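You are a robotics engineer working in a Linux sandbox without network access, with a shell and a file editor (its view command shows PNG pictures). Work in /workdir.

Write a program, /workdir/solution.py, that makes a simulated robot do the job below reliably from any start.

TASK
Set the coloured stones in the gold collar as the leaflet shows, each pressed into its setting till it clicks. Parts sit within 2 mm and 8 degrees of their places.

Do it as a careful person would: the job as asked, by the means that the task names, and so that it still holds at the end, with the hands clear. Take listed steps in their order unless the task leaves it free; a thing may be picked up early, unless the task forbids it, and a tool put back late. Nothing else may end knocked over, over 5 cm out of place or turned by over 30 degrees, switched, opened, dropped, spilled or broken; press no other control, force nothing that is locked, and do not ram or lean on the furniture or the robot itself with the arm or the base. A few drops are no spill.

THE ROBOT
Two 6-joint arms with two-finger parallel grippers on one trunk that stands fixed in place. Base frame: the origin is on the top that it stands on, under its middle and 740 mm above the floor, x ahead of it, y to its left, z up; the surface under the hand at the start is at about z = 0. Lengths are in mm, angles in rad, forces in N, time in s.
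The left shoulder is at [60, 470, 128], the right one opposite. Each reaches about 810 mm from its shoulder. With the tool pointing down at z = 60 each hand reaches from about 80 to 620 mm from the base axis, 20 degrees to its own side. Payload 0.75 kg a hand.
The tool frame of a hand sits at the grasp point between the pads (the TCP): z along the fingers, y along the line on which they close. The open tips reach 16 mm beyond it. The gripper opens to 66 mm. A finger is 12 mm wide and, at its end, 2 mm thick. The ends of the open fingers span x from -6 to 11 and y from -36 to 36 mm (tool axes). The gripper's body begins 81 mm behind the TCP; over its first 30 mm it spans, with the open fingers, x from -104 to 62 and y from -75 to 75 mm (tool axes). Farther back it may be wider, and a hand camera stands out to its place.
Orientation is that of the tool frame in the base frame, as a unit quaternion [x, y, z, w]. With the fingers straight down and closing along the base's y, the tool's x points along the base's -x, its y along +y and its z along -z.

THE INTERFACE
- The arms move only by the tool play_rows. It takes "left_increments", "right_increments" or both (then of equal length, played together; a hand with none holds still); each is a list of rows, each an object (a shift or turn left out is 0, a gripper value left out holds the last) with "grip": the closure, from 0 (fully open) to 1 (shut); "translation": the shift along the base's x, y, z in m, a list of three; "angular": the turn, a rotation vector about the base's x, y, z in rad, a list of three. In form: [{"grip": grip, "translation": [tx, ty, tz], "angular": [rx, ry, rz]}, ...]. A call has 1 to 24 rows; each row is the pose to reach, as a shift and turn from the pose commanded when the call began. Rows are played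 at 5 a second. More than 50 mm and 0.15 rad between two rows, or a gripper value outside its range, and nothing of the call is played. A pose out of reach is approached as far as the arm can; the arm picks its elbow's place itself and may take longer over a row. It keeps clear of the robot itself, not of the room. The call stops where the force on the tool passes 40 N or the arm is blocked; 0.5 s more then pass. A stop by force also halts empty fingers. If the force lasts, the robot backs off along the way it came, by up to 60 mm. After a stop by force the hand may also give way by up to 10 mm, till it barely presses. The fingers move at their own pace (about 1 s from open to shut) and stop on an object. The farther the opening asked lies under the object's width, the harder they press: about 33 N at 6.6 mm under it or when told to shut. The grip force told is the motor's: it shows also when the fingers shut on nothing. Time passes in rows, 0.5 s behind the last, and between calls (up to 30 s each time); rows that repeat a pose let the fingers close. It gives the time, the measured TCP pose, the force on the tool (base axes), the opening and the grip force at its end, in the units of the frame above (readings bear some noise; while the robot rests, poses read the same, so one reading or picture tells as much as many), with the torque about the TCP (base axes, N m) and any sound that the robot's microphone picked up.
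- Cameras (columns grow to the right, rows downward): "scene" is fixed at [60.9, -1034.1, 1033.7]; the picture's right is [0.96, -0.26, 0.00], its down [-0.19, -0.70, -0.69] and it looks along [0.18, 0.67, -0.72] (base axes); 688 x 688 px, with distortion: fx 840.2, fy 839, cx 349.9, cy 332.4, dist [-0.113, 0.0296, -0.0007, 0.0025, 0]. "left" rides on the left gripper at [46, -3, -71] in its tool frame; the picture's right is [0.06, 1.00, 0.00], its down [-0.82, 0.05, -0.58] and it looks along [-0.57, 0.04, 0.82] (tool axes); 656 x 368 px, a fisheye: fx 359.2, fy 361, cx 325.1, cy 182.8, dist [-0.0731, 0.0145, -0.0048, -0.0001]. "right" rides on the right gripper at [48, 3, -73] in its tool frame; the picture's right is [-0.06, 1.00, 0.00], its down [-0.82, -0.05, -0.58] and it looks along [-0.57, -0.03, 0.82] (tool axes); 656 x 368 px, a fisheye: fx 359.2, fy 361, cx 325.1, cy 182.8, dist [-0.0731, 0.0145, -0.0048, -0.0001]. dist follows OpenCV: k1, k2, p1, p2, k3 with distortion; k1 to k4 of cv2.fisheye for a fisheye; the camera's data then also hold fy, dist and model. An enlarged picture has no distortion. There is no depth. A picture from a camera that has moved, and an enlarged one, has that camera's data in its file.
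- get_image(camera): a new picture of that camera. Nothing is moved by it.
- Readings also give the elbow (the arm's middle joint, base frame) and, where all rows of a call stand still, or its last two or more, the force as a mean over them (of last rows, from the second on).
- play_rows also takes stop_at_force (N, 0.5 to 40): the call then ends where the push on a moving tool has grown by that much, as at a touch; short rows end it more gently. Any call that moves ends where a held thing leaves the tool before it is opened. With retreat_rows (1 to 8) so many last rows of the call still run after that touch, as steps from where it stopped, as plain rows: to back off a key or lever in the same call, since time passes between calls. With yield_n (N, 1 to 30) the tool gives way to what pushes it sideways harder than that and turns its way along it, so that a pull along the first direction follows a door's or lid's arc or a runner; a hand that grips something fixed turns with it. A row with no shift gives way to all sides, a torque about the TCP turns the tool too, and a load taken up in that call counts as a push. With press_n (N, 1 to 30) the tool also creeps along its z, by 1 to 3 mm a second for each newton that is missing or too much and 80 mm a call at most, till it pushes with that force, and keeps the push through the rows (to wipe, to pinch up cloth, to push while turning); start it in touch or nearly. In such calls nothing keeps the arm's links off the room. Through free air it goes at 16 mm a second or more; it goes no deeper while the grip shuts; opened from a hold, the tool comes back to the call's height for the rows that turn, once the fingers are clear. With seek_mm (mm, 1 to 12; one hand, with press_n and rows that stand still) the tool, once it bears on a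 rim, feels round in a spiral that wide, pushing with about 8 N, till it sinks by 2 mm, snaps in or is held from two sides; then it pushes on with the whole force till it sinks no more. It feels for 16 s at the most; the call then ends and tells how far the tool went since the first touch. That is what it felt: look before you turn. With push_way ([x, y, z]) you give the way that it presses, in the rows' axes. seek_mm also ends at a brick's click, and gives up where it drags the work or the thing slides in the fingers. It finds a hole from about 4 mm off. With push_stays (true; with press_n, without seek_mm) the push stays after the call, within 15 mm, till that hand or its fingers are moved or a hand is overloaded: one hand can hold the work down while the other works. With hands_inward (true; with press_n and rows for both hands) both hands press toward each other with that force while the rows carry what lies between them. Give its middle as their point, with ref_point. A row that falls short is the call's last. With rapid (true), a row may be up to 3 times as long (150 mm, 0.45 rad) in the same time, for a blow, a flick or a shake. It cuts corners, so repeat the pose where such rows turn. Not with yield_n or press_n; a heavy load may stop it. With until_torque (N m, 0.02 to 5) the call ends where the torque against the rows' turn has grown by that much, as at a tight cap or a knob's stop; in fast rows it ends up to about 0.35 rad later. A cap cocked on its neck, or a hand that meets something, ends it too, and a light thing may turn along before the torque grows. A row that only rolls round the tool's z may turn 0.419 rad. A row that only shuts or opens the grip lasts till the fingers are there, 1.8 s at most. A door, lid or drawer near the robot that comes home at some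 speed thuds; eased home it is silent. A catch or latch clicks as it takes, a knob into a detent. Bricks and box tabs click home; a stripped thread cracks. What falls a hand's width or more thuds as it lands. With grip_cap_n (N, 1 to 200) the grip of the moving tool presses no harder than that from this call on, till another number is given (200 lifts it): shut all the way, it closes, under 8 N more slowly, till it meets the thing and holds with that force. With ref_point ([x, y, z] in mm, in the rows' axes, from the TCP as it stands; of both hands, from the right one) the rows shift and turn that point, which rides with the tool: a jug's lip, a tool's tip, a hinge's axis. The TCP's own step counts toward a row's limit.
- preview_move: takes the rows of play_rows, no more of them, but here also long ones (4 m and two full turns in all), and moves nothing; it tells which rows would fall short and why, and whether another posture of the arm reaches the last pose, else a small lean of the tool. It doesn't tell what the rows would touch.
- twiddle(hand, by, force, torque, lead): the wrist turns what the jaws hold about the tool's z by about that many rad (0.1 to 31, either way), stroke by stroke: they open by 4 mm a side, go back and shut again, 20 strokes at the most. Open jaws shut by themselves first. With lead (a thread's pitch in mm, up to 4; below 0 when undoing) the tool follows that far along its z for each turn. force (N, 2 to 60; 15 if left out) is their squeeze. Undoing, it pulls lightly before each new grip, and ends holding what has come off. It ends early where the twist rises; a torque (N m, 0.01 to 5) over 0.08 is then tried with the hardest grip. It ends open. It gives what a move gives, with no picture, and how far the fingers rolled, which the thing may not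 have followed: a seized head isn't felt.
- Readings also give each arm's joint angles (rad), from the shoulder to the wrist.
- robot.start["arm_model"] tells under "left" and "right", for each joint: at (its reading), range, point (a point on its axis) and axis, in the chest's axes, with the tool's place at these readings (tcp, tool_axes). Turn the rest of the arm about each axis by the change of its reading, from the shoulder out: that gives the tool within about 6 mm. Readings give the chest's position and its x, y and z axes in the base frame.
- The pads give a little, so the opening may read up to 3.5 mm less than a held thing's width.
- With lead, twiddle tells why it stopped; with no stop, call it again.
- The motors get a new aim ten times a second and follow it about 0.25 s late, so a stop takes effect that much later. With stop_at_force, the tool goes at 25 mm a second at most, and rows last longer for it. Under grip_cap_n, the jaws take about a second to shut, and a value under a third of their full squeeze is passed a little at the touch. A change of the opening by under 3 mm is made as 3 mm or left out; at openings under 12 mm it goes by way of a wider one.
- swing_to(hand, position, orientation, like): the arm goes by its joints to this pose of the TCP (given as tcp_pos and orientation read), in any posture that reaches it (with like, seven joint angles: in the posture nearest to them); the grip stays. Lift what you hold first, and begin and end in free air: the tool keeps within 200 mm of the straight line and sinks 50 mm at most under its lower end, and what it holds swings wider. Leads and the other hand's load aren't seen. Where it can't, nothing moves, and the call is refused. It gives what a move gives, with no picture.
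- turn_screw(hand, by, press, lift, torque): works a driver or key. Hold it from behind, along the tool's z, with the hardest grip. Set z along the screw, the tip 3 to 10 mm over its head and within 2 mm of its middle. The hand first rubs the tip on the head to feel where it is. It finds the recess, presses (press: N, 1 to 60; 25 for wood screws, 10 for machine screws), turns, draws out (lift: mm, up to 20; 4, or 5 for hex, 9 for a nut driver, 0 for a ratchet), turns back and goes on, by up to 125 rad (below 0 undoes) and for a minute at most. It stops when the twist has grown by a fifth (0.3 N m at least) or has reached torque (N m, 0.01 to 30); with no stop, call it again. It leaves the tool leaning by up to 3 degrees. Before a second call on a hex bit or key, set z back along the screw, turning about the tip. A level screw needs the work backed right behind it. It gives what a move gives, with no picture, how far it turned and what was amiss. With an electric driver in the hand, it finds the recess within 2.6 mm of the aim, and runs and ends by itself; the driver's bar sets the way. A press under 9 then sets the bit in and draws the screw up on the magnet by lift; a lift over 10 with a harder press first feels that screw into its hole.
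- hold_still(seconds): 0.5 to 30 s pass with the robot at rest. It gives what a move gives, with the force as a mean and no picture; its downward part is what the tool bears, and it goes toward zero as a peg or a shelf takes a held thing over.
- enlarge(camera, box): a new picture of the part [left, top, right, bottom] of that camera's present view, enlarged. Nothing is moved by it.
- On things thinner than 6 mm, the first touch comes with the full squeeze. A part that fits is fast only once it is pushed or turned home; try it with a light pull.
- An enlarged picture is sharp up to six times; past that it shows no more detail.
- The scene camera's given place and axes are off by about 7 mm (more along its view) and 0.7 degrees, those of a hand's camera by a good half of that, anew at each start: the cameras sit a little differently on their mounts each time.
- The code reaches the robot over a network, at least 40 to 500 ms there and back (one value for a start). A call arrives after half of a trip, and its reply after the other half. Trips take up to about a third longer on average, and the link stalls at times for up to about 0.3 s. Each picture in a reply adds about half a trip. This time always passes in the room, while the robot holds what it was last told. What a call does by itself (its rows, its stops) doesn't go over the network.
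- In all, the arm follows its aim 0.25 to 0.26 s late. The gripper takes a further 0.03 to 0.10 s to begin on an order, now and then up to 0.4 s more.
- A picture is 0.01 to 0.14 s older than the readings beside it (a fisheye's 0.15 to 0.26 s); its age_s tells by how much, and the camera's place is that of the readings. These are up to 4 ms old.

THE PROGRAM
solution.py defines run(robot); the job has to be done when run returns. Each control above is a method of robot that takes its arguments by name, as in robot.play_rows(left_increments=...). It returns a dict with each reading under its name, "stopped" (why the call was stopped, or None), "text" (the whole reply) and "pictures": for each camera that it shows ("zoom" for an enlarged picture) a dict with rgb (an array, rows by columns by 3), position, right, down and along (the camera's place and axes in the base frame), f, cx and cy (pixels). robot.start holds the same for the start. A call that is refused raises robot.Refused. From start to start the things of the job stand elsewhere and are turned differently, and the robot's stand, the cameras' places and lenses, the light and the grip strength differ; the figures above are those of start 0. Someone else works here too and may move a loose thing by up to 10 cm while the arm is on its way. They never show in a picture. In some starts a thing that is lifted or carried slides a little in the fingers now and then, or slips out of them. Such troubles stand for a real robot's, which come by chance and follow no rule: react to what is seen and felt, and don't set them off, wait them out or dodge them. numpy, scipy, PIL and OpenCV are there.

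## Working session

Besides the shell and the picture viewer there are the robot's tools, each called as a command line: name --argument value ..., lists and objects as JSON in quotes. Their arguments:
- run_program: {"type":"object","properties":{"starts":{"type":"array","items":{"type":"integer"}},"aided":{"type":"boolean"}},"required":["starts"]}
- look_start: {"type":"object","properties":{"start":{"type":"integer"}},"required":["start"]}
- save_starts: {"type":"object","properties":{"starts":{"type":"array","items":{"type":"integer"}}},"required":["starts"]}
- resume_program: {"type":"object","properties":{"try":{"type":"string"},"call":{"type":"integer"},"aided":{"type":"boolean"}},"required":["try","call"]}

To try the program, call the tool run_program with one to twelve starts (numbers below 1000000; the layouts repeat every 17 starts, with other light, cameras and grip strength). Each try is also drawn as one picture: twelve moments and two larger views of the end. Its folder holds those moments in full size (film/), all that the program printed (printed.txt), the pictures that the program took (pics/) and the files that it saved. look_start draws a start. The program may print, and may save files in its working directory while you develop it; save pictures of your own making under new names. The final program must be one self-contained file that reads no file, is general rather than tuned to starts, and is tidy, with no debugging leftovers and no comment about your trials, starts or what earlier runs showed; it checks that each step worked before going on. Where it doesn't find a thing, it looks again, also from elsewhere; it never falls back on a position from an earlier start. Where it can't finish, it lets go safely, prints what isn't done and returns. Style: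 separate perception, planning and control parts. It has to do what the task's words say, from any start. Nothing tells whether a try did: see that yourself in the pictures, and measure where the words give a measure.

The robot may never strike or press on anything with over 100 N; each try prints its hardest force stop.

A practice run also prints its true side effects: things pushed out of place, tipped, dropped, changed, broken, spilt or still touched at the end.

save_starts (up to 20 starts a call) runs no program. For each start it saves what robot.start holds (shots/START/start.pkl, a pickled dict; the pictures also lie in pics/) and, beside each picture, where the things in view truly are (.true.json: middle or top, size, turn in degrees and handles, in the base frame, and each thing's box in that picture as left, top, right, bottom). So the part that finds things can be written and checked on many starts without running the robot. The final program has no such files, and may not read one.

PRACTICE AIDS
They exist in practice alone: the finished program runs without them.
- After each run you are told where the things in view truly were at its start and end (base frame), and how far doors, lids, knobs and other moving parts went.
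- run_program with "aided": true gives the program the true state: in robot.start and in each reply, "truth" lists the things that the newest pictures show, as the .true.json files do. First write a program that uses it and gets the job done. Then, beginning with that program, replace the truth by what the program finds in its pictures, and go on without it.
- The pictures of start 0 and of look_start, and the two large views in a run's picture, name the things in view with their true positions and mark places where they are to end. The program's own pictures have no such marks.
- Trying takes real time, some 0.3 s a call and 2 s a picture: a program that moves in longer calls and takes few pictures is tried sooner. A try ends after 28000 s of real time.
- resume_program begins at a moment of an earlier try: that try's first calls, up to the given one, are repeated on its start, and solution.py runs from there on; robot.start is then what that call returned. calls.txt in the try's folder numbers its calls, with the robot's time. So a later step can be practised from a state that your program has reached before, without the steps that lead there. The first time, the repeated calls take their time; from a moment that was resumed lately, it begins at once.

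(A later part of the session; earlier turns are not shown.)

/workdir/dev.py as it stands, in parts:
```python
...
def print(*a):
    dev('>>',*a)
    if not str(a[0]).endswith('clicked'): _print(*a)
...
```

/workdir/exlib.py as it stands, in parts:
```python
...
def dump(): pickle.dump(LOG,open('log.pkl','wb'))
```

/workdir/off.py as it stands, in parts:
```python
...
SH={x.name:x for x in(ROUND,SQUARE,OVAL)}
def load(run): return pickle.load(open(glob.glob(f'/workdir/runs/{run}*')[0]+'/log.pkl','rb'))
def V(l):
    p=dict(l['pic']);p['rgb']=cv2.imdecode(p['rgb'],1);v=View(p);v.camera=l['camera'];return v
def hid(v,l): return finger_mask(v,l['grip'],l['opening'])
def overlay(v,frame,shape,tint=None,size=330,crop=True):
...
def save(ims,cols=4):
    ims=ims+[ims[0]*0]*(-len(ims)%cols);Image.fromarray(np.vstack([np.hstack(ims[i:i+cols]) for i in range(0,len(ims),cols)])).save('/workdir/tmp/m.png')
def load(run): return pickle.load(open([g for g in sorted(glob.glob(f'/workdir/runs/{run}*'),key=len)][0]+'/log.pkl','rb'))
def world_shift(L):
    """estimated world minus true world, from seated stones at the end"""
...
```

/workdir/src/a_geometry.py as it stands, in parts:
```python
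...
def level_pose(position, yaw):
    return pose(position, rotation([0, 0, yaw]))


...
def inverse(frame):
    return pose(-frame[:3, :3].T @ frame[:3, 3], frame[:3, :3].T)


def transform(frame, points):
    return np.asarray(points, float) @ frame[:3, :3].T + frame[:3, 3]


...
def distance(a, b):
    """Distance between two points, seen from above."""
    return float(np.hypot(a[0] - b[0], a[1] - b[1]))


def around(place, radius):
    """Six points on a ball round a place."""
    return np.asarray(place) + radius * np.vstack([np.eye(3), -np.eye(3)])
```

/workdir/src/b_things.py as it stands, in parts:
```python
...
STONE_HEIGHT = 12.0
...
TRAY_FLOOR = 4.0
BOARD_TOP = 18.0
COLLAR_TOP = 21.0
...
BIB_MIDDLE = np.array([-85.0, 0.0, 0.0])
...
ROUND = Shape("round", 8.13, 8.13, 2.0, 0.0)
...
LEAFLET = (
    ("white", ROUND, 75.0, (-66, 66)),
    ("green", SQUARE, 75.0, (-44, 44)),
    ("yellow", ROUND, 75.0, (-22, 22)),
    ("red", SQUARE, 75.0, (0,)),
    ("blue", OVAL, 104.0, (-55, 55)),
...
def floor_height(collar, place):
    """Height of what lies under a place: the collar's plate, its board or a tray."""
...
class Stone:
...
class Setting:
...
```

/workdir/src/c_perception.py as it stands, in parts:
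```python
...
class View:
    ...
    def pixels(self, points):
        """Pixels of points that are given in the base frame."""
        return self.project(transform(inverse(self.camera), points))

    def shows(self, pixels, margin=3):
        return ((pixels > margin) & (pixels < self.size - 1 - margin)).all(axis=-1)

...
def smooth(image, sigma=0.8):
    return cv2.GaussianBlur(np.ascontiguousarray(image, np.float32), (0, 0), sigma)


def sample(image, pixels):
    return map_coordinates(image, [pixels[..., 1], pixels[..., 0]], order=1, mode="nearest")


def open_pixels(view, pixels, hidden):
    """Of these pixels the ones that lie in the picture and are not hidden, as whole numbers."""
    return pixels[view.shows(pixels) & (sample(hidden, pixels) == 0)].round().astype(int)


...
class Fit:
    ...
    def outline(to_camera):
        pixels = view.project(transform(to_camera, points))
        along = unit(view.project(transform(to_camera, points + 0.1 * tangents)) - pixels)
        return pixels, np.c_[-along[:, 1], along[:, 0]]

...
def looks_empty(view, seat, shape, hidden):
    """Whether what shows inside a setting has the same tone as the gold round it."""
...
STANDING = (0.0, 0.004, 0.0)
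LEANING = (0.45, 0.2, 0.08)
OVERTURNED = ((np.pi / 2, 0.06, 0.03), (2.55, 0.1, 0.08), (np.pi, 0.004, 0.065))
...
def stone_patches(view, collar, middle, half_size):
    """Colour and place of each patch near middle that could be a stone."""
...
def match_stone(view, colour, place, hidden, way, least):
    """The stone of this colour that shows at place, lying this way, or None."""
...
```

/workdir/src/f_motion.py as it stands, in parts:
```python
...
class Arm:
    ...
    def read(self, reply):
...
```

```bash
cd /workdir; cat > tmp/c1.py <<'E'
exec(open('/workdir/off.py').read())
S=[Setting(c,sh,r,np.radians(a)) for c,sh,r,an in LEAFLET for a in an]
data=[]
for p in sorted(glob.glob('/workdir/runs/02[789]*/log.pkl')+glob.glob('/workdir/runs/03[7-9]*/log.pkl')+glob.glob('/workdir/runs/04*/log.pkl')):
    L=pickle.load(open(p,'rb'))[0]
    try: sh=world_shift(L)
    except Exception: continue
    if np.isnan(sh).any(): continue
    cnt={}
    for i,l in enumerate(L):
        if l['tag'] not in('survey','sight_stone') or l['side']!='right': continue
        v=None
        for t in l['truth'] or []:
            if not t['name'].endswith('stone'): continue
            c=np.array(t['centre'])+sh;fl=floor_height(l['collar'],c)
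            if any(f and distance(c,(l['collar']@s.local)[:3,3])<4 for s,f in zip(S,l['filled'])): continue
            if fl==TRAY_FLOOR and t['tilt']<5 and t['centre'][2]==10: continue
            v=v or V(l);px=v.pixels(around(c,11))
            if not v.shows(px).all() or sample(hid(v,l),v.pixels(c[None]))[0]: continue
            kind=(l['tag'],v.model=='fisheye');key=(t['name'],tuple(np.round(np.array(t['centre'])/4)),round(t['tilt']/20),kind)
            cnt[key]=cnt.get(key,0)+1
            if cnt[key]<=2: data.append(dict(run=p[14:27],i=i,l={k:l[k] for k in l if k!='truth'},t=t,c=c,fl=fl,kind=kind))
pickle.dump(data,open('/workdir/tmp/fall.pkl','wb'))
import collections
for k,n in sorted(collections.Counter((d['kind'],d['fl'],0 if d['t']['tilt']<8 else 25 if d['t']['tilt']<55 else 90 if d['t']['tilt']<120 else 180) for d in data).items()): print(k,n)
E
python3 tmp/c1.py 2>&1 | grep -vi warn
cat > tmp/c2.py <<'E'
exec(open('/workdir/off.py').read())
import multiprocessing as mp,collections
cv2.setNumThreads(1)
data=pickle.load(open('/workdir/tmp/fall.pkl','rb'))
def one(k):
    d=data[k];l=d['l'];v=V(l);h=hid(v,l);col=d['t']['name'].split()[0]
    P=[p for c,p in stone_patches(v,l['collar'],d['c'],45) if c==col and distance(p,d['c'])<9]
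    if d['kind'][1] or not P: return k,len(P),None
    p=min(P,key=lambda p:distance(p,d['c']))
    return k,len(P),[match_stone(v,col,p,h,w,0.2) for w in (STANDING,LEANING,*OVERTURNED)]
if __name__=='__main__':
    ks=[k for k,d in enumerate(data) if not(d['fl']==BOARD_TOP and d['t']['tilt']<5 and k%3)]
    with mp.Pool(2) as P: R=P.map(one,ks,chunksize=4)
    pickle.dump([(k,n,m and [s and (s.shape.name,s.frame,s.misfit) for s in m]) for k,n,m in R],open('/workdir/tmp/'+sys.argv[1],'wb'))
E
export OMP_NUM_THREADS=1 OPENBLAS_NUM_THREADS=1; time python3 tmp/c2.py res0.pkl
```

```text
(('sight_stone', False), 4.0, 0) 8
(('sight_stone', False), 4.0, 25) 1
(('sight_stone', False), 4.0, 90) 7
(('sight_stone', False), 4.0, 180) 4
(('sight_stone', False), 18.0, 0) 251
(('sight_stone', False), 18.0, 90) 49
(('sight_stone', False), 18.0, 180) 18
(('sight_stone', False), 21.0, 0) 16
(('sight_stone', False), 21.0, 25) 6
(('sight_stone', False), 21.0, 90) 6
(('sight_stone', False), 21.0, 180) 3
(('survey', False), 4.0, 0) 4
(('survey', False), 4.0, 90) 7
(('survey', False), 4.0, 180) 4
(('survey', False), 18.0, 0) 11
(('survey', False), 18.0, 25) 2
(('survey', False), 18.0, 90) 8
(('survey', False), 18.0, 180) 12
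(('survey', False), 21.0, 0) 13
(('survey', False), 21.0, 25) 8
(('survey', False), 21.0, 90) 9
(('survey', False), 21.0, 180) 3
(('survey', True), 4.0, 0) 4
(('survey', True), 4.0, 90) 10
(('survey', True), 4.0, 180) 6
(('survey', True), 18.0, 0) 13
(('survey', True), 18.0, 25) 2
(('survey', True), 18.0, 90) 9
(('survey', True), 18.0, 180) 12
(('survey', True), 21.0, 0) 13
(('survey', True), 21.0, 25) 8
(('survey', True), 21.0, 90) 9
(('survey', True), 21.0, 180) 3
real	6m15.277s
user	12m3.278s
sys	0m3.952s
```

```bash
cd /workdir; cat > tmp/c3.py <<'E'
exec(open('/workdir/off.py').read())
import collections
data=pickle.load(open('/workdir/tmp/fall.pkl','rb'));R=pickle.load(open('/workdir/tmp/'+sys.argv[1],'rb'))
cls=lambda t:0 if t<8 else 25 if t<55 else 90 if t<120 else 180
print('patch missing:',[(k,data[k]['t']['name'][:10],data[k]['fl'],data[k]['t']['tilt'],data[k]['kind'][1]) for k,n,m in R if not n])
H=[w[2] for w in (STANDING,LEANING,*OVERTURNED)]
def evaluate(pen,verbose=False):
    C=collections.defaultdict(collections.Counter);bad=[]
    for k,n,m in R:
        if not m: continue
        d=data[k];c=[]
        for s,h in zip(m,H):
            if s: st=Stone('',SH[s[0]],s[1],s[2]);c.append((s[2]+pen(st,d),st,s[2]-h))
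        if not c: C[d['fl'],cls(d['t']['tilt'])]['none']+=1;bad.append((k,None));continue
        _,st,raw=min(c,key=lambda x:x[0]);tl=np.degrees(np.arccos(np.clip(st.frame[2,2],-1,1)))
        ok=st.upright==(d['t']['tilt']<55) and st.shape.name in d['t']['name']
        C[d['fl'],cls(d['t']['tilt'])]['ok' if ok else 'bad']+=1
        if not ok: bad.append((k,st))
        if verbose and (d['fl']==21 or not ok): print(k,d['run'][:12],d['t']['name'][:-6],d['kind'][0][:3],int(d['fl']),d['t']['tilt'],'->',st.shape.name[:2],round(tl),(st.place-d['c']).round(1),round(raw,2),'' if ok else 'BAD')
    print({k:dict(v) for k,v in sorted(C.items())});return bad
def floorpen(w,free):
    def f(st,d):
        fl=floor_height(d['l']['collar'],st.place);g=st.bottom-fl
        if fl==COLLAR_TOP: g=g-np.clip(g,0,4)
        return w*max(abs(g)-free,0)
    return f
if __name__=='__main__':
    evaluate(lambda s,d:0)
    for w,fr in((.02,1),(.04,1),(.04,2),(.08,1.5)): print(w,fr);evaluate(floorpen(w,fr))
    evaluate(floorpen(.04,1),True)
E
python3 tmp/c3.py res0.pkl
```

```text
patch missing: [(8, 'green squa', 4.0, 90, True), (13, 'green squa', 4.0, 90, True), (20, 'green squa', 4.0, 90, False), (22, 'green squa', 4.0, 90, False), (78, 'teal oval ', 18.0, 0, False), (79, 'teal oval ', 18.0, 180, False), (81, 'teal oval ', 18.0, 180, True), (82, 'teal oval ', 18.0, 180, True), (84, 'teal oval ', 18.0, 0, False), (85, 'teal oval ', 18.0, 180, False), (86, 'teal oval ', 18.0, 180, False), (89, 'teal oval ', 18.0, 180, False), (153, 'green squa', 4.0, 90, True), (154, 'green squa', 4.0, 90, False), (321, 'green squa', 4.0, 90, True), (322, 'green squa', 4.0, 90, False), (356, 'white roun', 21.0, 0, False), (389, 'yellow rou', 18.0, 14, True), (394, 'yellow rou', 18.0, 14, True)]
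{(4.0, 0): {'ok': 12}, (4.0, 25): {'ok': 1}, (4.0, 90): {'ok': 10}, (4.0, 180): {'ok': 8}, (18.0, 0): {'ok': 83}, (18.0, 25): {'bad': 1, 'ok': 1}, (18.0, 90): {'ok': 57}, (18.0, 180): {'ok': 20, 'bad': 6}, (21.0, 0): {'ok': 24, 'bad': 4}, (21.0, 25): {'bad': 4, 'ok': 10}, (21.0, 90): {'ok': 9, 'bad': 6}, (21.0, 180): {'bad': 5, 'ok': 1}}
0.02 1
{(4.0, 0): {'ok': 12}, (4.0, 25): {'ok': 1}, (4.0, 90): {'ok': 10}, (4.0, 180): {'ok': 8}, (18.0, 0): {'ok': 83}, (18.0, 25): {'bad': 2}, (18.0, 90): {'ok': 57}, (18.0, 180): {'ok': 20, 'bad': 6}, (21.0, 0): {'ok': 24, 'bad': 4}, (21.0, 25): {'ok': 13, 'bad': 1}, (21.0, 90): {'bad': 8, 'ok': 7}, (21.0, 180): {'bad': 5, 'ok': 1}}
0.04 1
{(4.0, 0): {'ok': 12}, (4.0, 25): {'ok': 1}, (4.0, 90): {'ok': 10}, (4.0, 180): {'ok': 8}, (18.0, 0): {'ok': 83}, (18.0, 25): {'bad': 1, 'ok': 1}, (18.0, 90): {'ok': 57}, (18.0, 180): {'ok': 21, 'bad': 5}, (21.0, 0): {'ok': 25, 'bad': 3}, (21.0, 25): {'ok': 13, 'bad': 1}, (21.0, 90): {'bad': 9, 'ok': 6}, (21.0, 180): {'bad': 5, 'ok': 1}}
0.04 2
{(4.0, 0): {'ok': 12}, (4.0, 25): {'ok': 1}, (4.0, 90): {'ok': 10}, (4.0, 180): {'ok': 8}, (18.0, 0): {'ok': 83}, (18.0, 25): {'bad': 2}, (18.0, 90): {'ok': 57}, (18.0, 180): {'ok': 20, 'bad': 6}, (21.0, 0): {'ok': 24, 'bad': 4}, (21.0, 25): {'ok': 12, 'bad': 2}, (21.0, 90): {'bad': 8, 'ok': 7}, (21.0, 180): {'bad': 5, 'ok': 1}}
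0.08 1.5
{(4.0, 0): {'bad': 2, 'ok': 10}, (4.0, 25): {'ok': 1}, (4.0, 90): {'ok': 9, 'bad': 1}, (4.0, 180): {'ok': 8}, (18.0, 0): {'ok': 82, 'bad': 1}, (18.0, 25): {'bad': 1, 'ok': 1}, (18.0, 90): {'ok': 55, 'bad': 2}, (18.0, 180): {'ok': 20, 'bad': 6}, (21.0, 0): {'ok': 25, 'bad': 3}, (21.0, 25): {'ok': 12, 'bad': 2}, (21.0, 90): {'bad': 10, 'ok': 5}, (21.0, 180): {'bad': 6}}
102 027_start9/l green square sur 21 90 -> sq 0 [2.  1.1 1.7] 0.74 BAD
103 027_start9/l green square sur 21 90 -> sq 0 [1.1 3.8 2.1] 0.74 BAD
104 027_start9/l green square sig 21 90 -> sq 0 [ 1.3  0.5 -0.8] 0.62 BAD
105 027_start9/l green square sig 21 90 -> sq 0 [0.8 2.3 2.3] 0.64 BAD
109 027_start9/l yellow round sur 18 180 -> ro 0 [ 1.4  0.2 -1. ] 0.12 BAD
170 028_start547 red oval sur 18 180 -> ov 0 [6.  2.4 1.1] 0.21 BAD
172 028_start547 red oval sur 18 180 -> ov 0 [4.7 0.9 1.2] 0.16 BAD
198 028_start658 green square sur 21 90 -> sq 26 [-4.3 -0.6  3. ] 0.56 BAD
200 028_start658 green square sur 21 90 -> sq 20 [ 0.9  1.3 -1.1] 0.48 BAD
201 028_start658 green square sig 21 90 -> sq 90 [ 1.2 -2.  -3.8] 0.62 
206 028_start658 green square sur 21 91 -> sq 24 [-3.9 -0.7  2.5] 0.58 BAD
207 028_start658 yellow round sur 21 146 -> ro 32 [-2.5  0.1  2.6] 0.46 BAD
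208 028_start658 green square sig 21 91 -> sq 90 [-0.9  0.6 -0.3] 0.69 
209 028_start658 yellow round sig 21 146 -> ro 142 [-0.3  0.8 -1.2] 0.46 
212 028_start658 green square sur 21 90 -> sq 0 [ 0.5 -0.5 -1.3] 0.67 BAD
217 028_start658 green square sig 21 90 -> sq 90 [-1.1 -2.3 -1.5] 0.55 
222 028_start658 green square sur 21 90 -> sq 0 [-1.1 -1.9 -0.4] 0.64 BAD
234 028_start658 green square sur 21 94 -> sq 89 [-1.4 -0.8 -1.3] 0.6 
238 028_start658 green square sig 21 90 -> sq 89 [ 0.9 -2.6 -2.8] 0.48 
259 029_start10/ white round sur 21 0 -> ro 9 [ 4.1  0.1 -1.6] 0.39 
260 029_start10/ white round sig 21 0 -> ro 0 [ 2.   1.  -0.5] 0.29 
261 029_start10/ white round sig 21 0 -> ro 0 [ 1.4  1.3 -0. ] 0.37 
334 029_start547 teal oval sur 18 149 -> ov 30 [3.  1.5 0.4] 0.17 BAD
349 037_start200 white round sur 21 16 -> ro 29 [ 4.1 -0.1 -3.8] 0.35 
350 037_start200 white round sig 21 16 -> ro 0 [ 2.8  1.2 -1.7] 0.65 
358 037_start200 white round sur 21 0 -> ro 18 [ 4.   1.6 -1. ] 0.41 
359 037_start200 white round sig 21 0 -> ro 180 [ 0.4 -0.2 -1.4] 0.43 BAD
360 037_start200 white round sig 21 0 -> ro 0 [ 0.8 -0.7 -0.4] 0.38 
366 037_start200 green square sur 21 0 -> sq 0 [ 4.8  0.1 -5.7] 0.21 
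367 037_start200 green square sig 21 0 -> sq 0 [ 1.2  1.3 -2. ] 0.35 
368 037_start200 green square sig 21 0 -> sq 0 [ 0.6  1.  -0.8] 0.3 
372 037_start200 green square sur 21 0 -> sq 0 [ 3.7  2.3 -5.5] 0.38 
373 037_start200 green square sig 21 0 -> sq 0 [ 1.3 -0.2 -1.4] 0.23 
374 037_start200 green square sig 21 0 -> sq 0 [ 1.2 -0.2 -0.5] 0.39 
376 037_start200 yellow round sur 21 20 -> ro 0 [-6.   0.1  1.7] 0.74 
380 037_start200 yellow round sur 21 20 -> ro 146 [-7.5 -1.2 -1.7] 0.7 BAD
391 037_start200 teal oval sur 21 0 -> ov 0 [ 3.4  0.4 -4.1] 0.35 
392 037_start200 teal oval sig 21 0 -> ov 0 [ 0.6 -0.7 -0.7] 0.4 
393 037_start200 teal oval sig 21 0 -> ov 0 [ 0.5 -0.6 -0.2] 0.51 
396 037_start200 teal oval sur 21 0 -> ov 0 [ 3.1  0.4 -3.6] 0.48 
397 037_start200 yellow round sur 18 14 -> ro 145 [ 1.6 -0.8 -1.5] 0.35 BAD
399 037_start200 teal oval sur 21 0 -> ov 0 [ 3.8  0.3 -4. ] 0.48 
401 037_start200 teal oval sur 21 0 -> ov 0 [ 3.6  0.3 -3.9] 0.52 
402 037_start200 teal oval sig 21 0 -> ov 0 [ 1.2 -0.9 -0.7] 0.44 
410 037_start200 red oval sur 21 0 -> ov 0 [ 4.4  0.1 -3.5] 0.67 
412 037_start200 red oval sur 21 0 -> ov 0 [ 4.5  1.3 -3.2] 0.49 
413 037_start200 red oval sig 21 0 -> ov 0 [ 0.9 -0.6 -1.6] 0.47 
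414 037_start200 red oval sig 21 0 -> ov 180 [ 0.5 -0.5 -3.7] 0.67 BAD
427 037_start200 green square sur 21 32 -> sq 30 [ 4.8  0.9 -9. ] 0.07 
428 037_start200 green square sig 21 32 -> sq 0 [ 1.1  0.2 -1.1] 0.43 
429 037_start200 green square sig 21 32 -> sq 31 [ 0.6  0.1 -0.6] 0.4 
431 037_start200 green square sur 21 32 -> sq 32 [ 4.9  1.  -8.2] 0.11 
435 037_start200 green square sur 21 180 -> sq 0 [ 0.3  1.4 -3.6] 0.39 BAD
436 037_start200 green square sig 21 180 -> sq 0 [-0.6 -1.   1.8] 0.37 BAD
437 037_start200 green square sig 21 180 -> sq 0 [-1.  -0.8  2.4] 0.56 BAD
439 037_start200 green square sur 18 180 -> sq 0 [-1.3  1.6 -1.2] 0.31 BAD
450 037_start200 yellow round sur 21 0 -> ro 0 [-0.3 -0.3 -0.9] 0.62 
451 037_start200 yellow round sig 21 0 -> ro 89 [-2.2 -0.8  5.3] 0.63 BAD
462 037_start200 blue oval sur 21 90 -> ov 89 [-0.5 -1.7 -1.6] 0.55 
466 037_start200 blue oval sur 21 166 -> ov 15 [ 2.4 -0.3 -1.4] 0.42 BAD
473 037_start200 blue oval sur 21 0 -> ov 0 [-6.3 -1.3  3.7] 0.37 
475 037_start200 blue oval sig 21 0 -> ov 0 [-1.6 -0.5 -1. ] 0.51 
476 037_start200 blue oval sig 21 0 -> ov 0 [-1.4 -0.2 -0.4] 0.57 
481 037_start200 teal oval sur 21 14 -> ov 0 [-1.6 -0.2  2.2] 0.62 
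482 037_start200 teal oval sig 21 14 -> ov 0 [0.6 0.8 0.8] 0.64 
503 037_start200 red oval sur 21 12 -> ov 0 [ 2.9 -0.1 -4.3] 0.57 
505 037_start200 red oval sig 21 12 -> ov 0 [-0.1  0.1  0.5] 0.6 
506 037_start200 red oval sig 21 12 -> ov 0 [ 0.9  0.  -0.7] 0.7 
509 037_start200 red oval sur 21 11 -> ov 0 [ 3.5 -0.4 -4. ] 0.54 
{(4.0, 0): {'ok': 12}, (4.0, 25): {'ok': 1}, (4.0, 90): {'ok': 10}, (4.0, 180): {'ok': 8}, (18.0, 0): {'ok': 83}, (18.0, 25): {'bad': 1, 'ok': 1}, (18.0, 90): {'ok': 57}, (18.0, 180): {'ok': 21, 'bad': 5}, (21.0, 0): {'ok': 25, 'bad': 3}, (21.0, 25): {'ok': 13, 'bad': 1}, (21.0, 90): {'bad': 9, 'ok': 6}, (21.0, 180): {'bad': 5, 'ok': 1}}
```

```bash
cd /workdir; cat > tmp/c4.py <<'E'
exec(open('/workdir/off.py').read())
data=pickle.load(open('/workdir/tmp/fall.pkl','rb'));R=pickle.load(open('/workdir/tmp/res0.pkl','rb'))
def rough(v,fr,shape,h):
    pts=np.vstack([k*shape.outline(32) for k in (.2,.35,.5,.65,.8)]);z=10.0
    px=open_pixels(v,v.pixels(transform(fr,np.c_[pts,np.full(len(pts),z)])),h)
    val=np.log(smooth(v.rgb.sum(axis=2),max(1,v.focal[0]/700))[px[:,1],px[:,0]]+20)
    return np.percentile(val,95)-np.percentile(val,5),np.std(val)
up,dn=[],[]
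for k,n,m in R:
    d=data[k]
    if not m or not m[0] or 8<d['t']['tilt']<140: continue
    v=V(d['l']);r=rough(v,m[0][1],SH[m[0][0]],hid(v,d['l']))
    im=overlay(v,m[0][1],SH[m[0][0]],size=130);cv2.putText(im,f"{k} {r[0]:.2f} {d['t']['tilt']}",(2,12),0,.4,(255,255,0),1)
    (up if d['t']['tilt']<8 else dn).append((r,im,d['t']['name']))
for n,x in(('up',up),('down',dn)): print(n,len(x),np.percentile([r[0] for r,_,_ in x],[0,5,25,50,75,95,100]),np.percentile([r[1] for r,_,_ in x],[0,5,25,50,75,95,100]))
up.sort(key=lambda x:x[0][0]);dn.sort(key=lambda x:x[0][0])
save([x[1] for x in dn[:40]]+[dn[0][1]*0]*(40-len(dn[:40]))+[x[1] for x in up[:60:2]],10)
E
python3 tmp/c4.py
```

```text
up 123 [0.07 0.21 0.41 0.58 0.73 0.99 1.17] [0.02 0.07 0.13 0.19 0.23 0.28 0.32]
down 39 [0.02 0.04 0.16 0.29 0.39 0.62 0.77] [0.01 0.01 0.07 0.1  0.13 0.19 0.24]
```

View /workdir/tmp/m.png

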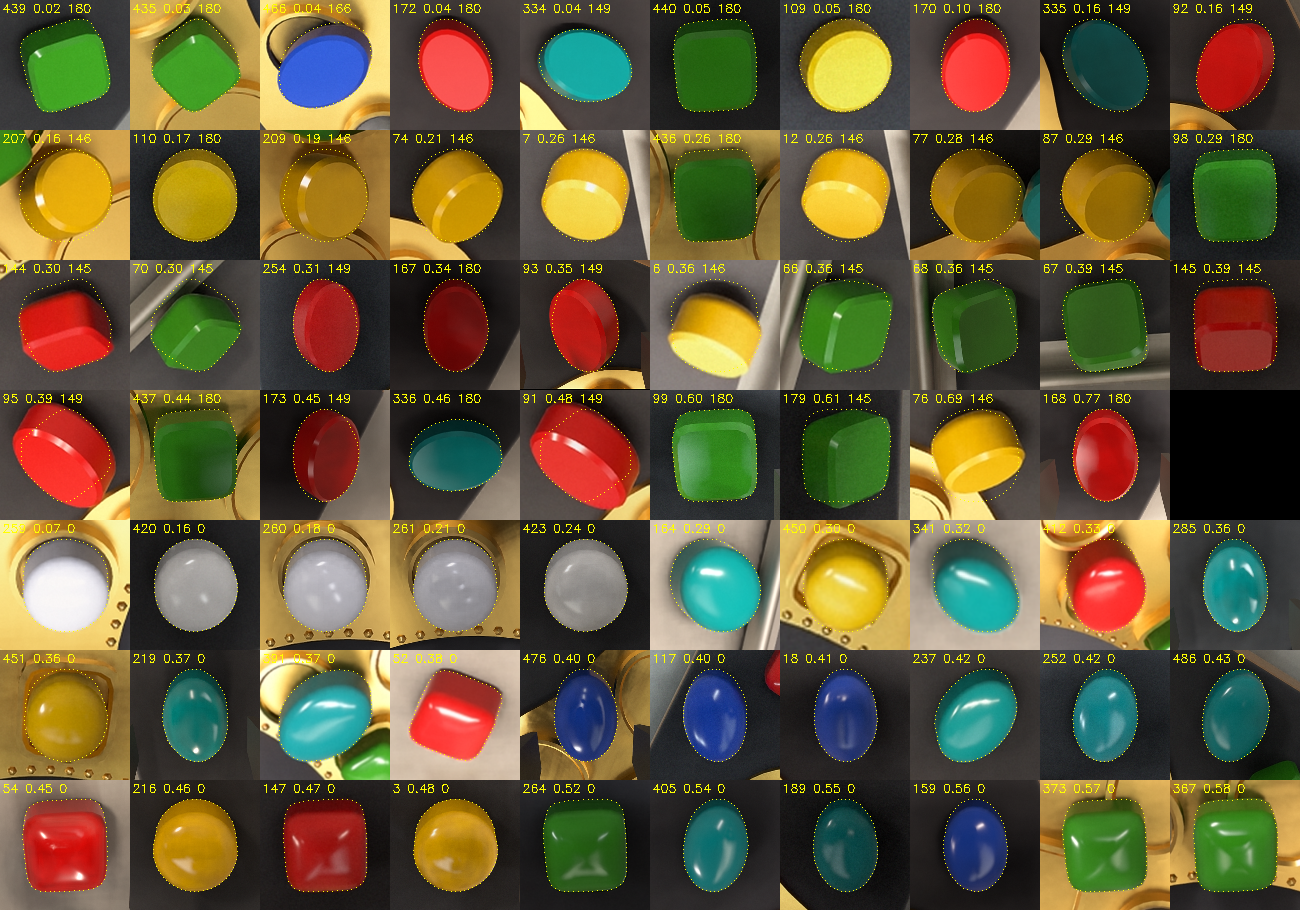

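```bash
cd /workdir; cat > tmp/c5.py <<'E'
exec(open('/workdir/tmp/c3.py').read().split("if __name__")[0].replace("print('patch missing","0 and print('patch missing"))
def glint(view,frame,shape,hidden,a=.3,b=1.0,k=.7):
    per_mm=view.focal[0]/(inverse(view.camera)@frame)[2,3]
    rings=np.vstack([s*shape.outline(48) for s in np.linspace(0.05,k,12)])
    c,r=open_pixels(view,view.pixels(transform(frame,np.c_[rings,np.full(len(rings),STONE_HEIGHT-1)])),hidden).T
    im=np.log(view.rgb.sum(axis=2)+20);return (smooth(im,a*per_mm)-smooth(im,b*per_mm))[r,c].max(initial=0)
G={}
for par in((.3,1.,.7),(.25,.7,.7),(.3,1.,.6),(.25,.7,.8)):
    up,dn=[],[]
    for k,n,m in R:
        d=data[k]
        if not m or not m[0]: continue
        v=V(d['l']);g=glint(v,m[0][1],SH[m[0][0]],hid(v,d['l']),*par);G[par,k]=g
        if d['t']['tilt']<8: up.append((round(g,3),k,d['t']['name'][:5]))
        elif d['t']['tilt']>160: dn.append((round(g,3),k))
    print(par,'up',[(float(a),b,c) for a,b,c in sorted(up)[:9]]);print('   down',[float(g) for g,k in sorted(dn)])
pickle.dump(G,open('/workdir/tmp/G.pkl','wb'))
E
python3 tmp/c5.py res0.pkl
```

```text
(0.3, 1.0, 0.7) up [(0.05299999937415123, 259, 'white'), (0.07000000029802322, 410, 'red o'), (0.09600000083446503, 359, 'white'), (0.09600000083446503, 412, 'red o'), (0.11299999803304672, 260, 'white'), (0.11800000071525574, 261, 'white'), (0.12800000607967377, 358, 'white'), (0.13600000739097595, 450, 'yello'), (0.13699999451637268, 360, 'white')]
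   down [0.014000000432133675, 0.019999999552965164, 0.03400000184774399, 0.03400000184774399, 0.04500000178813934, 0.04699999839067459, 0.06300000101327896, 0.07100000232458115, 0.07599999755620956, 0.10300000011920929, 0.11800000071525574, 0.13500000536441803, 0.15600000321865082, 0.17000000178813934, 0.1979999989271164]
(0.25, 0.7, 0.7) up [(0.039000000804662704, 259, 'white'), (0.0430000014603138, 410, 'red o'), (0.06199999898672104, 412, 'red o'), (0.0729999989271164, 423, 'white'), (0.08699999749660492, 359, 'white'), (0.09799999743700027, 260, 'white'), (0.0989999994635582, 450, 'yello'), (0.10400000214576721, 358, 'white'), (0.10400000214576721, 420, 'white')]
   down [0.012000000104308128, 0.014999999664723873, 0.02199999988079071, 0.026000000536441803, 0.026000000536441803, 0.027000000700354576, 0.03099999949336052, 0.035999998450279236, 0.03999999910593033, 0.06599999964237213, 0.07800000160932541, 0.08299999684095383, 0.09399999678134918, 0.10400000214576721, 0.11599999666213989]
(0.3, 1.0, 0.6) up [(0.026000000536441803, 52, 'red s'), (0.026000000536441803, 259, 'white'), (0.06700000166893005, 410, 'red o'), (0.07500000298023224, 354, 'white'), (0.08399999886751175, 423, 'white'), (0.09000000357627869, 399, 'teal '), (0.09600000083446503, 359, 'white'), (0.09600000083446503, 412, 'red o'), (0.09700000286102295, 473, 'blue ')]
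   down [0.006000000052154064, 0.00800000037997961, 0.010999999940395355, 0.014000000432133675, 0.01899999938905239, 0.03200000151991844, 0.032999999821186066, 0.03400000184774399, 0.039000000804662704, 0.03999999910593033, 0.041999999433755875, 0.04500000178813934, 0.04800000041723251, 0.05299999937415123, 0.054999999701976776]
(0.25, 0.7, 0.8) up [(0.04399999976158142, 259, 'white'), (0.0949999988079071, 450, 'yello'), (0.10000000149011612, 260, 'white'), (0.10300000011920929, 261, 'white'), (0.10400000214576721, 358, 'white'), (0.10700000077486038, 359, 'white'), (0.11400000005960464, 486, 'teal '), (0.1420000046491623, 360, 'white'), (0.1469999998807907, 483, 'teal ')]
   down [0.013000000268220901, 0.02800000086426735, 0.035999998450279236, 0.0430000014603138, 0.08100000023841858, 0.10499999672174454, 0.13699999451637268, 0.14000000059604645, 0.15000000596046448, 0.15000000596046448, 0.15199999511241913, 0.22200000286102295, 0.2370000034570694, 0.2540000081062317, 0.30399999022483826]
```

```bash
cd /workdir; cat > tmp/c6.py <<'E'
exec(open('/workdir/tmp/c3.py').read().split("if __name__")[0].replace("print('patch missing","0 and print('patch missing"))
from functools import lru_cache
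def glint(view,frame,shape,hidden):
    per_mm=view.focal[0]/(inverse(view.camera)@frame)[2,3]
    rings=np.vstack([s*shape.outline(48) for s in np.linspace(0.05,.6,12)])
    c,r=open_pixels(view,view.pixels(transform(frame,np.c_[rings,np.full(len(rings),11.*(frame[2,2]>0))])),hidden).T
    im=np.log(view.rgb.sum(axis=2)+20);return (smooth(im,.3*per_mm)-smooth(im,per_mm))[r,c].max(initial=0)
CACHE={}
def gp(w,w2=None):
    def f(st,d):
        if abs(st.frame[2,2])<.5: return 0
        key=st.frame.tobytes()
        if key not in CACHE: v=V(d['l']);CACHE[key]=glint(v,st.frame,st.shape,hid(v,d['l']))
        return (w if st.upright or w2 is None else w2)*((CACHE[key]>.06)!=st.upright)
    return f
for w,w2 in((.1,.1),(.2,.2),(.3,.1),(.3,.3)):
    print(w,w2);bad=evaluate(gp(w,w2))
print([(k,data[k]['fl'],data[k]['t']['tilt'],st and round(np.degrees(np.arccos(np.clip(st.frame[2,2],-1,1))))) for k,st in bad])
E
python3 tmp/c6.py res0.pkl
cat > tmp/c7.py <<'E'
exec(open('/workdir/off.py').read())
import multiprocessing as mp
cv2.setNumThreads(1)
S=[Setting(c,sh,r,np.radians(a)) for c,sh,r,an in LEAFLET for a in an]
jobs=[]
for p in sorted(glob.glob('/workdir/runs/02[789]*/log.pkl')+glob.glob('/workdir/runs/037*/log.pkl')):
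    L=pickle.load(open(p,'rb'))[0]
    try: sh=world_shift(L)
    except Exception: continue
    if np.isnan(sh).any(): continue
    got=[]
    for i,l in enumerate(L):
        if l['tag'] not in('survey','sight_stone') or l['side']!='right' or l['pic'].get('model')=='fisheye': continue
        v=V(l);mid=transform(l['collar'],BIB_MIDDLE)
        if not v.shows(v.pixels(np.array([(l['collar']@s.local)[:3,3] for s in S]))).any(): continue
        T=[np.array(t['centre'])+sh for t in l['truth'] if t['name'].endswith('stone')]+[(l['collar']@s.local)[:3,3] for s,f in zip(S,l['filled']) if f]
        for c,pl in stone_patches(v,l['collar'],mid,130):
            if floor_height(l['collar'],pl)==COLLAR_TOP and all(distance(pl,t)>10 for t in T) and all(c!=c2 or distance(pl,p2)>4 for c2,p2 in got):
                got.append((c,pl));jobs.append((p[14:26],i,{k:l[k] for k in l if k!='truth'},c,pl))
        if len(got)>14: break
def one(j):
    run,i,l,c,pl=j;v=V(l);h=hid(v,l)
    m=[s for w in (STANDING,LEANING,*OVERTURNED) if (s:=match_stone(v,c,pl,h,w,0.2))]
    if not m: return (run,i,c,None)
    s=min(m,key=lambda s:s.misfit);return (run,i,c,s.misfit,looks_empty(v,level_pose(s.place-[0,0,6],0),ROUND,h),overlay(v,s.frame,s.shape,size=130))
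print(len(jobs))
with mp.Pool(2) as P: R=P.map(one,jobs)
import collections;print(collections.Counter((r[2],r[3] is not None) for r in R))
R=sorted([r for r in R if r[3] is not None],key=lambda r:r[3])
for r in R: cv2.putText(r[5],f'{r[2][0]} {r[3]:.2f} {int(r[4])}',(2,12),0,.45,(0,255,255),1)
save([r[5] for r in R[:50]],10)
E
export OMP_NUM_THREADS=1 OPENBLAS_NUM_THREADS=1; time python3 tmp/c7.py 2>&1 | grep -vi warn
```

```text
0.1 0.1
{(4.0, 0): {'ok': 12}, (4.0, 25): {'ok': 1}, (4.0, 90): {'ok': 10}, (4.0, 180): {'ok': 8}, (18.0, 0): {'ok': 83}, (18.0, 25): {'ok': 2}, (18.0, 90): {'ok': 56, 'bad': 1}, (18.0, 180): {'ok': 24, 'bad': 2}, (21.0, 0): {'ok': 26, 'bad': 2}, (21.0, 25): {'bad': 3, 'ok': 11}, (21.0, 90): {'ok': 9, 'bad': 6}, (21.0, 180): {'bad': 2, 'ok': 4}}
0.2 0.2
{(4.0, 0): {'ok': 12}, (4.0, 25): {'ok': 1}, (4.0, 90): {'ok': 10}, (4.0, 180): {'ok': 8}, (18.0, 0): {'ok': 83}, (18.0, 25): {'ok': 2}, (18.0, 90): {'ok': 56, 'bad': 1}, (18.0, 180): {'bad': 3, 'ok': 23}, (21.0, 0): {'bad': 3, 'ok': 25}, (21.0, 25): {'bad': 3, 'ok': 11}, (21.0, 90): {'ok': 9, 'bad': 6}, (21.0, 180): {'bad': 2, 'ok': 4}}
0.3 0.1
{(4.0, 0): {'ok': 12}, (4.0, 25): {'ok': 1}, (4.0, 90): {'ok': 10}, (4.0, 180): {'ok': 8}, (18.0, 0): {'ok': 83}, (18.0, 25): {'ok': 2}, (18.0, 90): {'ok': 56, 'bad': 1}, (18.0, 180): {'ok': 24, 'bad': 2}, (21.0, 0): {'bad': 3, 'ok': 25}, (21.0, 25): {'bad': 3, 'ok': 11}, (21.0, 90): {'ok': 9, 'bad': 6}, (21.0, 180): {'bad': 1, 'ok': 5}}
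0.3 0.3
{(4.0, 0): {'ok': 12}, (4.0, 25): {'ok': 1}, (4.0, 90): {'ok': 10}, (4.0, 180): {'bad': 3, 'ok': 5}, (18.0, 0): {'ok': 83}, (18.0, 25): {'ok': 2}, (18.0, 90): {'ok': 56, 'bad': 1}, (18.0, 180): {'bad': 3, 'ok': 23}, (21.0, 0): {'bad': 3, 'ok': 25}, (21.0, 25): {'bad': 3, 'ok': 11}, (21.0, 90): {'ok': 9, 'bad': 6}, (21.0, 180): {'bad': 1, 'ok': 5}}
[(6, 4.0, 146, 31), (7, 4.0, 146, 35), (12, 4.0, 146, 35), (74, 18.0, 146, 32), (76, 18.0, 146, 32), (104, 21.0, 90, 27), (105, 21.0, 90, 0), (145, 18.0, 145, 23), (198, 21.0, 90, 26), (200, 21.0, 90, 20), (206, 21.0, 91, 24), (207, 21.0, 146, 32), (212, 21.0, 90, 38), (259, 21.0, 0, 180), (349, 21.0, 16, 148), (350, 21.0, 16, 147), (380, 21.0, 20, 90), (414, 21.0, 0, 0), (451, 21.0, 0, 89), (504, 18.0, 90, 32)]
70
Counter({('white', False): 24, ('white', True): 18, ('green', False): 9, ('yellow', True): 6, ('teal', False): 5, ('blue', False): 4, ('red', False): 2, ('yellow', False): 1, ('blue', True): 1})
real	2m33.361s
user	3m51.251s
sys	0m2.453s
```

View /workdir/tmp/m.png

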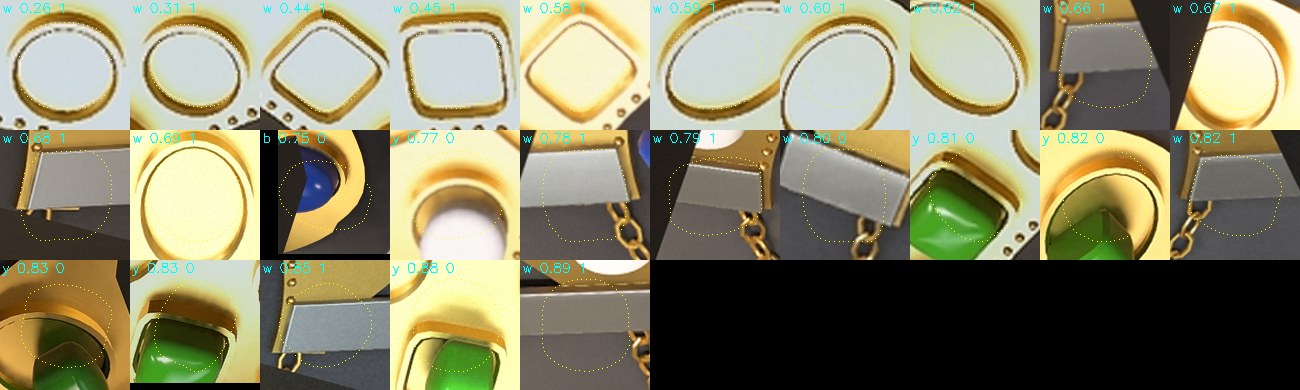

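```bash
cd /workdir; grep -E "^>>|sight_stone|  rec teal|lowered.*take|picked" runs/037_start2001/dev.txt | awk '/INJECTED DROP teal/{f=1} f' | cut -c1-150 | head -28; echo ......; grep -E "^>>|sight_stone|  rec red|lowered.*take|picked" runs/037_start2005/dev.txt | awk '/INJECTED DROP red oval stone .206/{f=1} f' | cut -c1-150 | head -24
```

```text
>> INJECTED DROP teal oval stone [ 213. -104.   21.]
>> teal oval stone at +33 degrees: dropped
  rec teal [ 220. -112.   27.] ('oval', array([ 219.4, -111.5,   25.9]), 142, 'tilt', 0, np.float64(0.35))
 [447] call 1416 right sight_stone ('teal oval stone', [247.0, -134.0, 30.0], 52.0, 0)
  rec teal [ 218. -114.   27.] ('oval', array([ 216.6, -112.6,   29.3]), 142, 'tilt', 0, np.float64(0.41))
 [448] call 1419 right sight_stone ('teal oval stone', [247.0, -134.0, 30.0], 52.0, 0)
  rec teal [ 218. -114.   27.] ('oval', array([ 216.5, -112.5,   29.8]), 142, 'tilt', 0, np.float64(0.5))
  lowered 8.6 [-0.54  8.05 10.28] 5.5 take
  lowered 10.4 [-1.06  8.98 10.47] 8.5 take
  lowered 10.4 [-1.06  7.97  9.88] 9.3 take
  lowered 11.5 [-4.57  9.85 10.26] 11.2 take
  lowered 12.3 [1.44 8.39 9.87] 11.6 take
>> teal oval stone at +33 degrees: the fingers did not get down beside the stone
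  rec teal [ 219. -112.   27.] ('oval', array([ 215.6, -111.8,   30.5]), 150, 'tilt', 143, np.float64(0.55))
  rec teal [ 212. -130.   27.] None
 [451] call 1442 right sight_stone ('teal oval stone', [247.0, -134.0, 30.0], 52.0, 0)
  rec teal [ 218. -114.   27.] ('oval', array([ 216.7, -112.5,   26.1]), 142, 'tilt', 180, np.float64(0.49))
  lowered 6.6 [-0.34  9.35 10.7 ] 11.9 take
  lowered 10.5 [ 0.08  9.38 10.5 ] 13.6 take
  lowered 10.2 [-0.72 10.23 10.78] 14.1 take
  lowered 11.8 [-2.57 10.51 10.78] 17.8 take
  lowered 12.8 [ 2.    9.53 10.88] 18.6 take
>> teal oval stone at +33 degrees: the fingers did not get down beside the stone
  rec teal [ 220. -111.   27.] ('oval', array([ 220.1, -110.4,   26. ]), 142, 'tilt', 0, np.float64(0.41))
 [454] call 1466 right sight_stone ('teal oval stone', [247.0, -134.0, 30.0], 52.0, 0)
  rec teal [ 218. -113.   27.] ('oval', array([ 216.9, -112. ,   29.2]), 142, 'tilt', 0, np.float64(0.42))
 [455] call 1469 right sight_stone ('teal oval stone', [247.0, -134.0, 30.0], 52.0, 0)
  rec teal [ 219. -113.   27.] ('oval', array([ 217. , -111.8,   30. ]), 142, 'tilt', 0, np.float64(0.51))
......
>> INJECTED DROP red oval stone [206. -79.  21.]
>> red oval stone at +11 degrees: dropped
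  rec red [164. -67.  10.] ('oval', array([167.6, -64.3,   1.2]), 116, 'tilt', 91, np.float64(0.29))
 [415] call 3919 right sight_stone ('red oval stone', [166.0, -72.0, 9.0], 112.0, 90)
  rec red [165. -67.  10.] ('oval', array([165.6, -66.3,   8.9]), 114, 'tilt', 90, np.float64(0.27))
  lowered 11.0 [-41.35 -26.94  -1.65] 15.6 take
>> red oval stone at +11 degrees: the fingers did not get down beside the stone
  rec red [165. -67.  10.] ('oval', array([165.8, -65.7,   4.8]), -63, 'tilt', 89, np.float64(0.25))
  rec red [166. -61.  10.] ('oval', array([168.1, -64.6,   4.5]), 117, 'tilt', 91, np.float64(0.19))
 [419] call 3935 right sight_stone ('red oval stone', [166.0, -72.0, 9.0], 112.0, 90)
  rec red [165. -67.  10.] ('oval', array([165.9, -66.3,   8.6]), 114, 'tilt', 90, np.float64(0.25))
  lowered 11.2 [-39.83 -26.97  -1.78] 19.6 take
>> red oval stone at +11 degrees: the fingers did not get down beside the stone
  rec red [164. -67.  10.] ('oval', array([166. , -65.6,   3.9]), -63, 'tilt', 89, np.float64(0.21))
 [423] call 3953 right sight_stone ('red oval stone', [166.0, -72.0, 9.0], 112.0, 90)
  rec red [165. -67.  10.] ('oval', array([165.7, -66.3,   8.6]), 114, 'tilt', 90, np.float64(0.27))
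  lowered 11.3 [-40.64 -26.78  -1.73] 17.4 take
>> red oval stone at +11 degrees: the fingers did not get down beside the stone
  rec red [165. -67.  10.] ('oval', array([165.7, -65.9,   4.8]), -63, 'tilt', 89, np.float64(0.37))
  rec red [168. -66.  10.] ('oval', array([168. , -64.7,   4.5]), 116, 'tilt', 91, np.float64(0.34))
 [426] call 3967 right sight_stone ('red oval stone', [166.0, -72.0, 9.0], 112.0, 90)
  rec red [165. -67.  10.] ('oval', array([165.6, -66.1,   8.8]), 114, 'tilt', 90, np.float64(0.26))
  lowered 11.1 [-40.87 -26.46  -1.88] 15.4 take
>> red oval stone at +11 degrees: the fingers did not get down beside the stone
```

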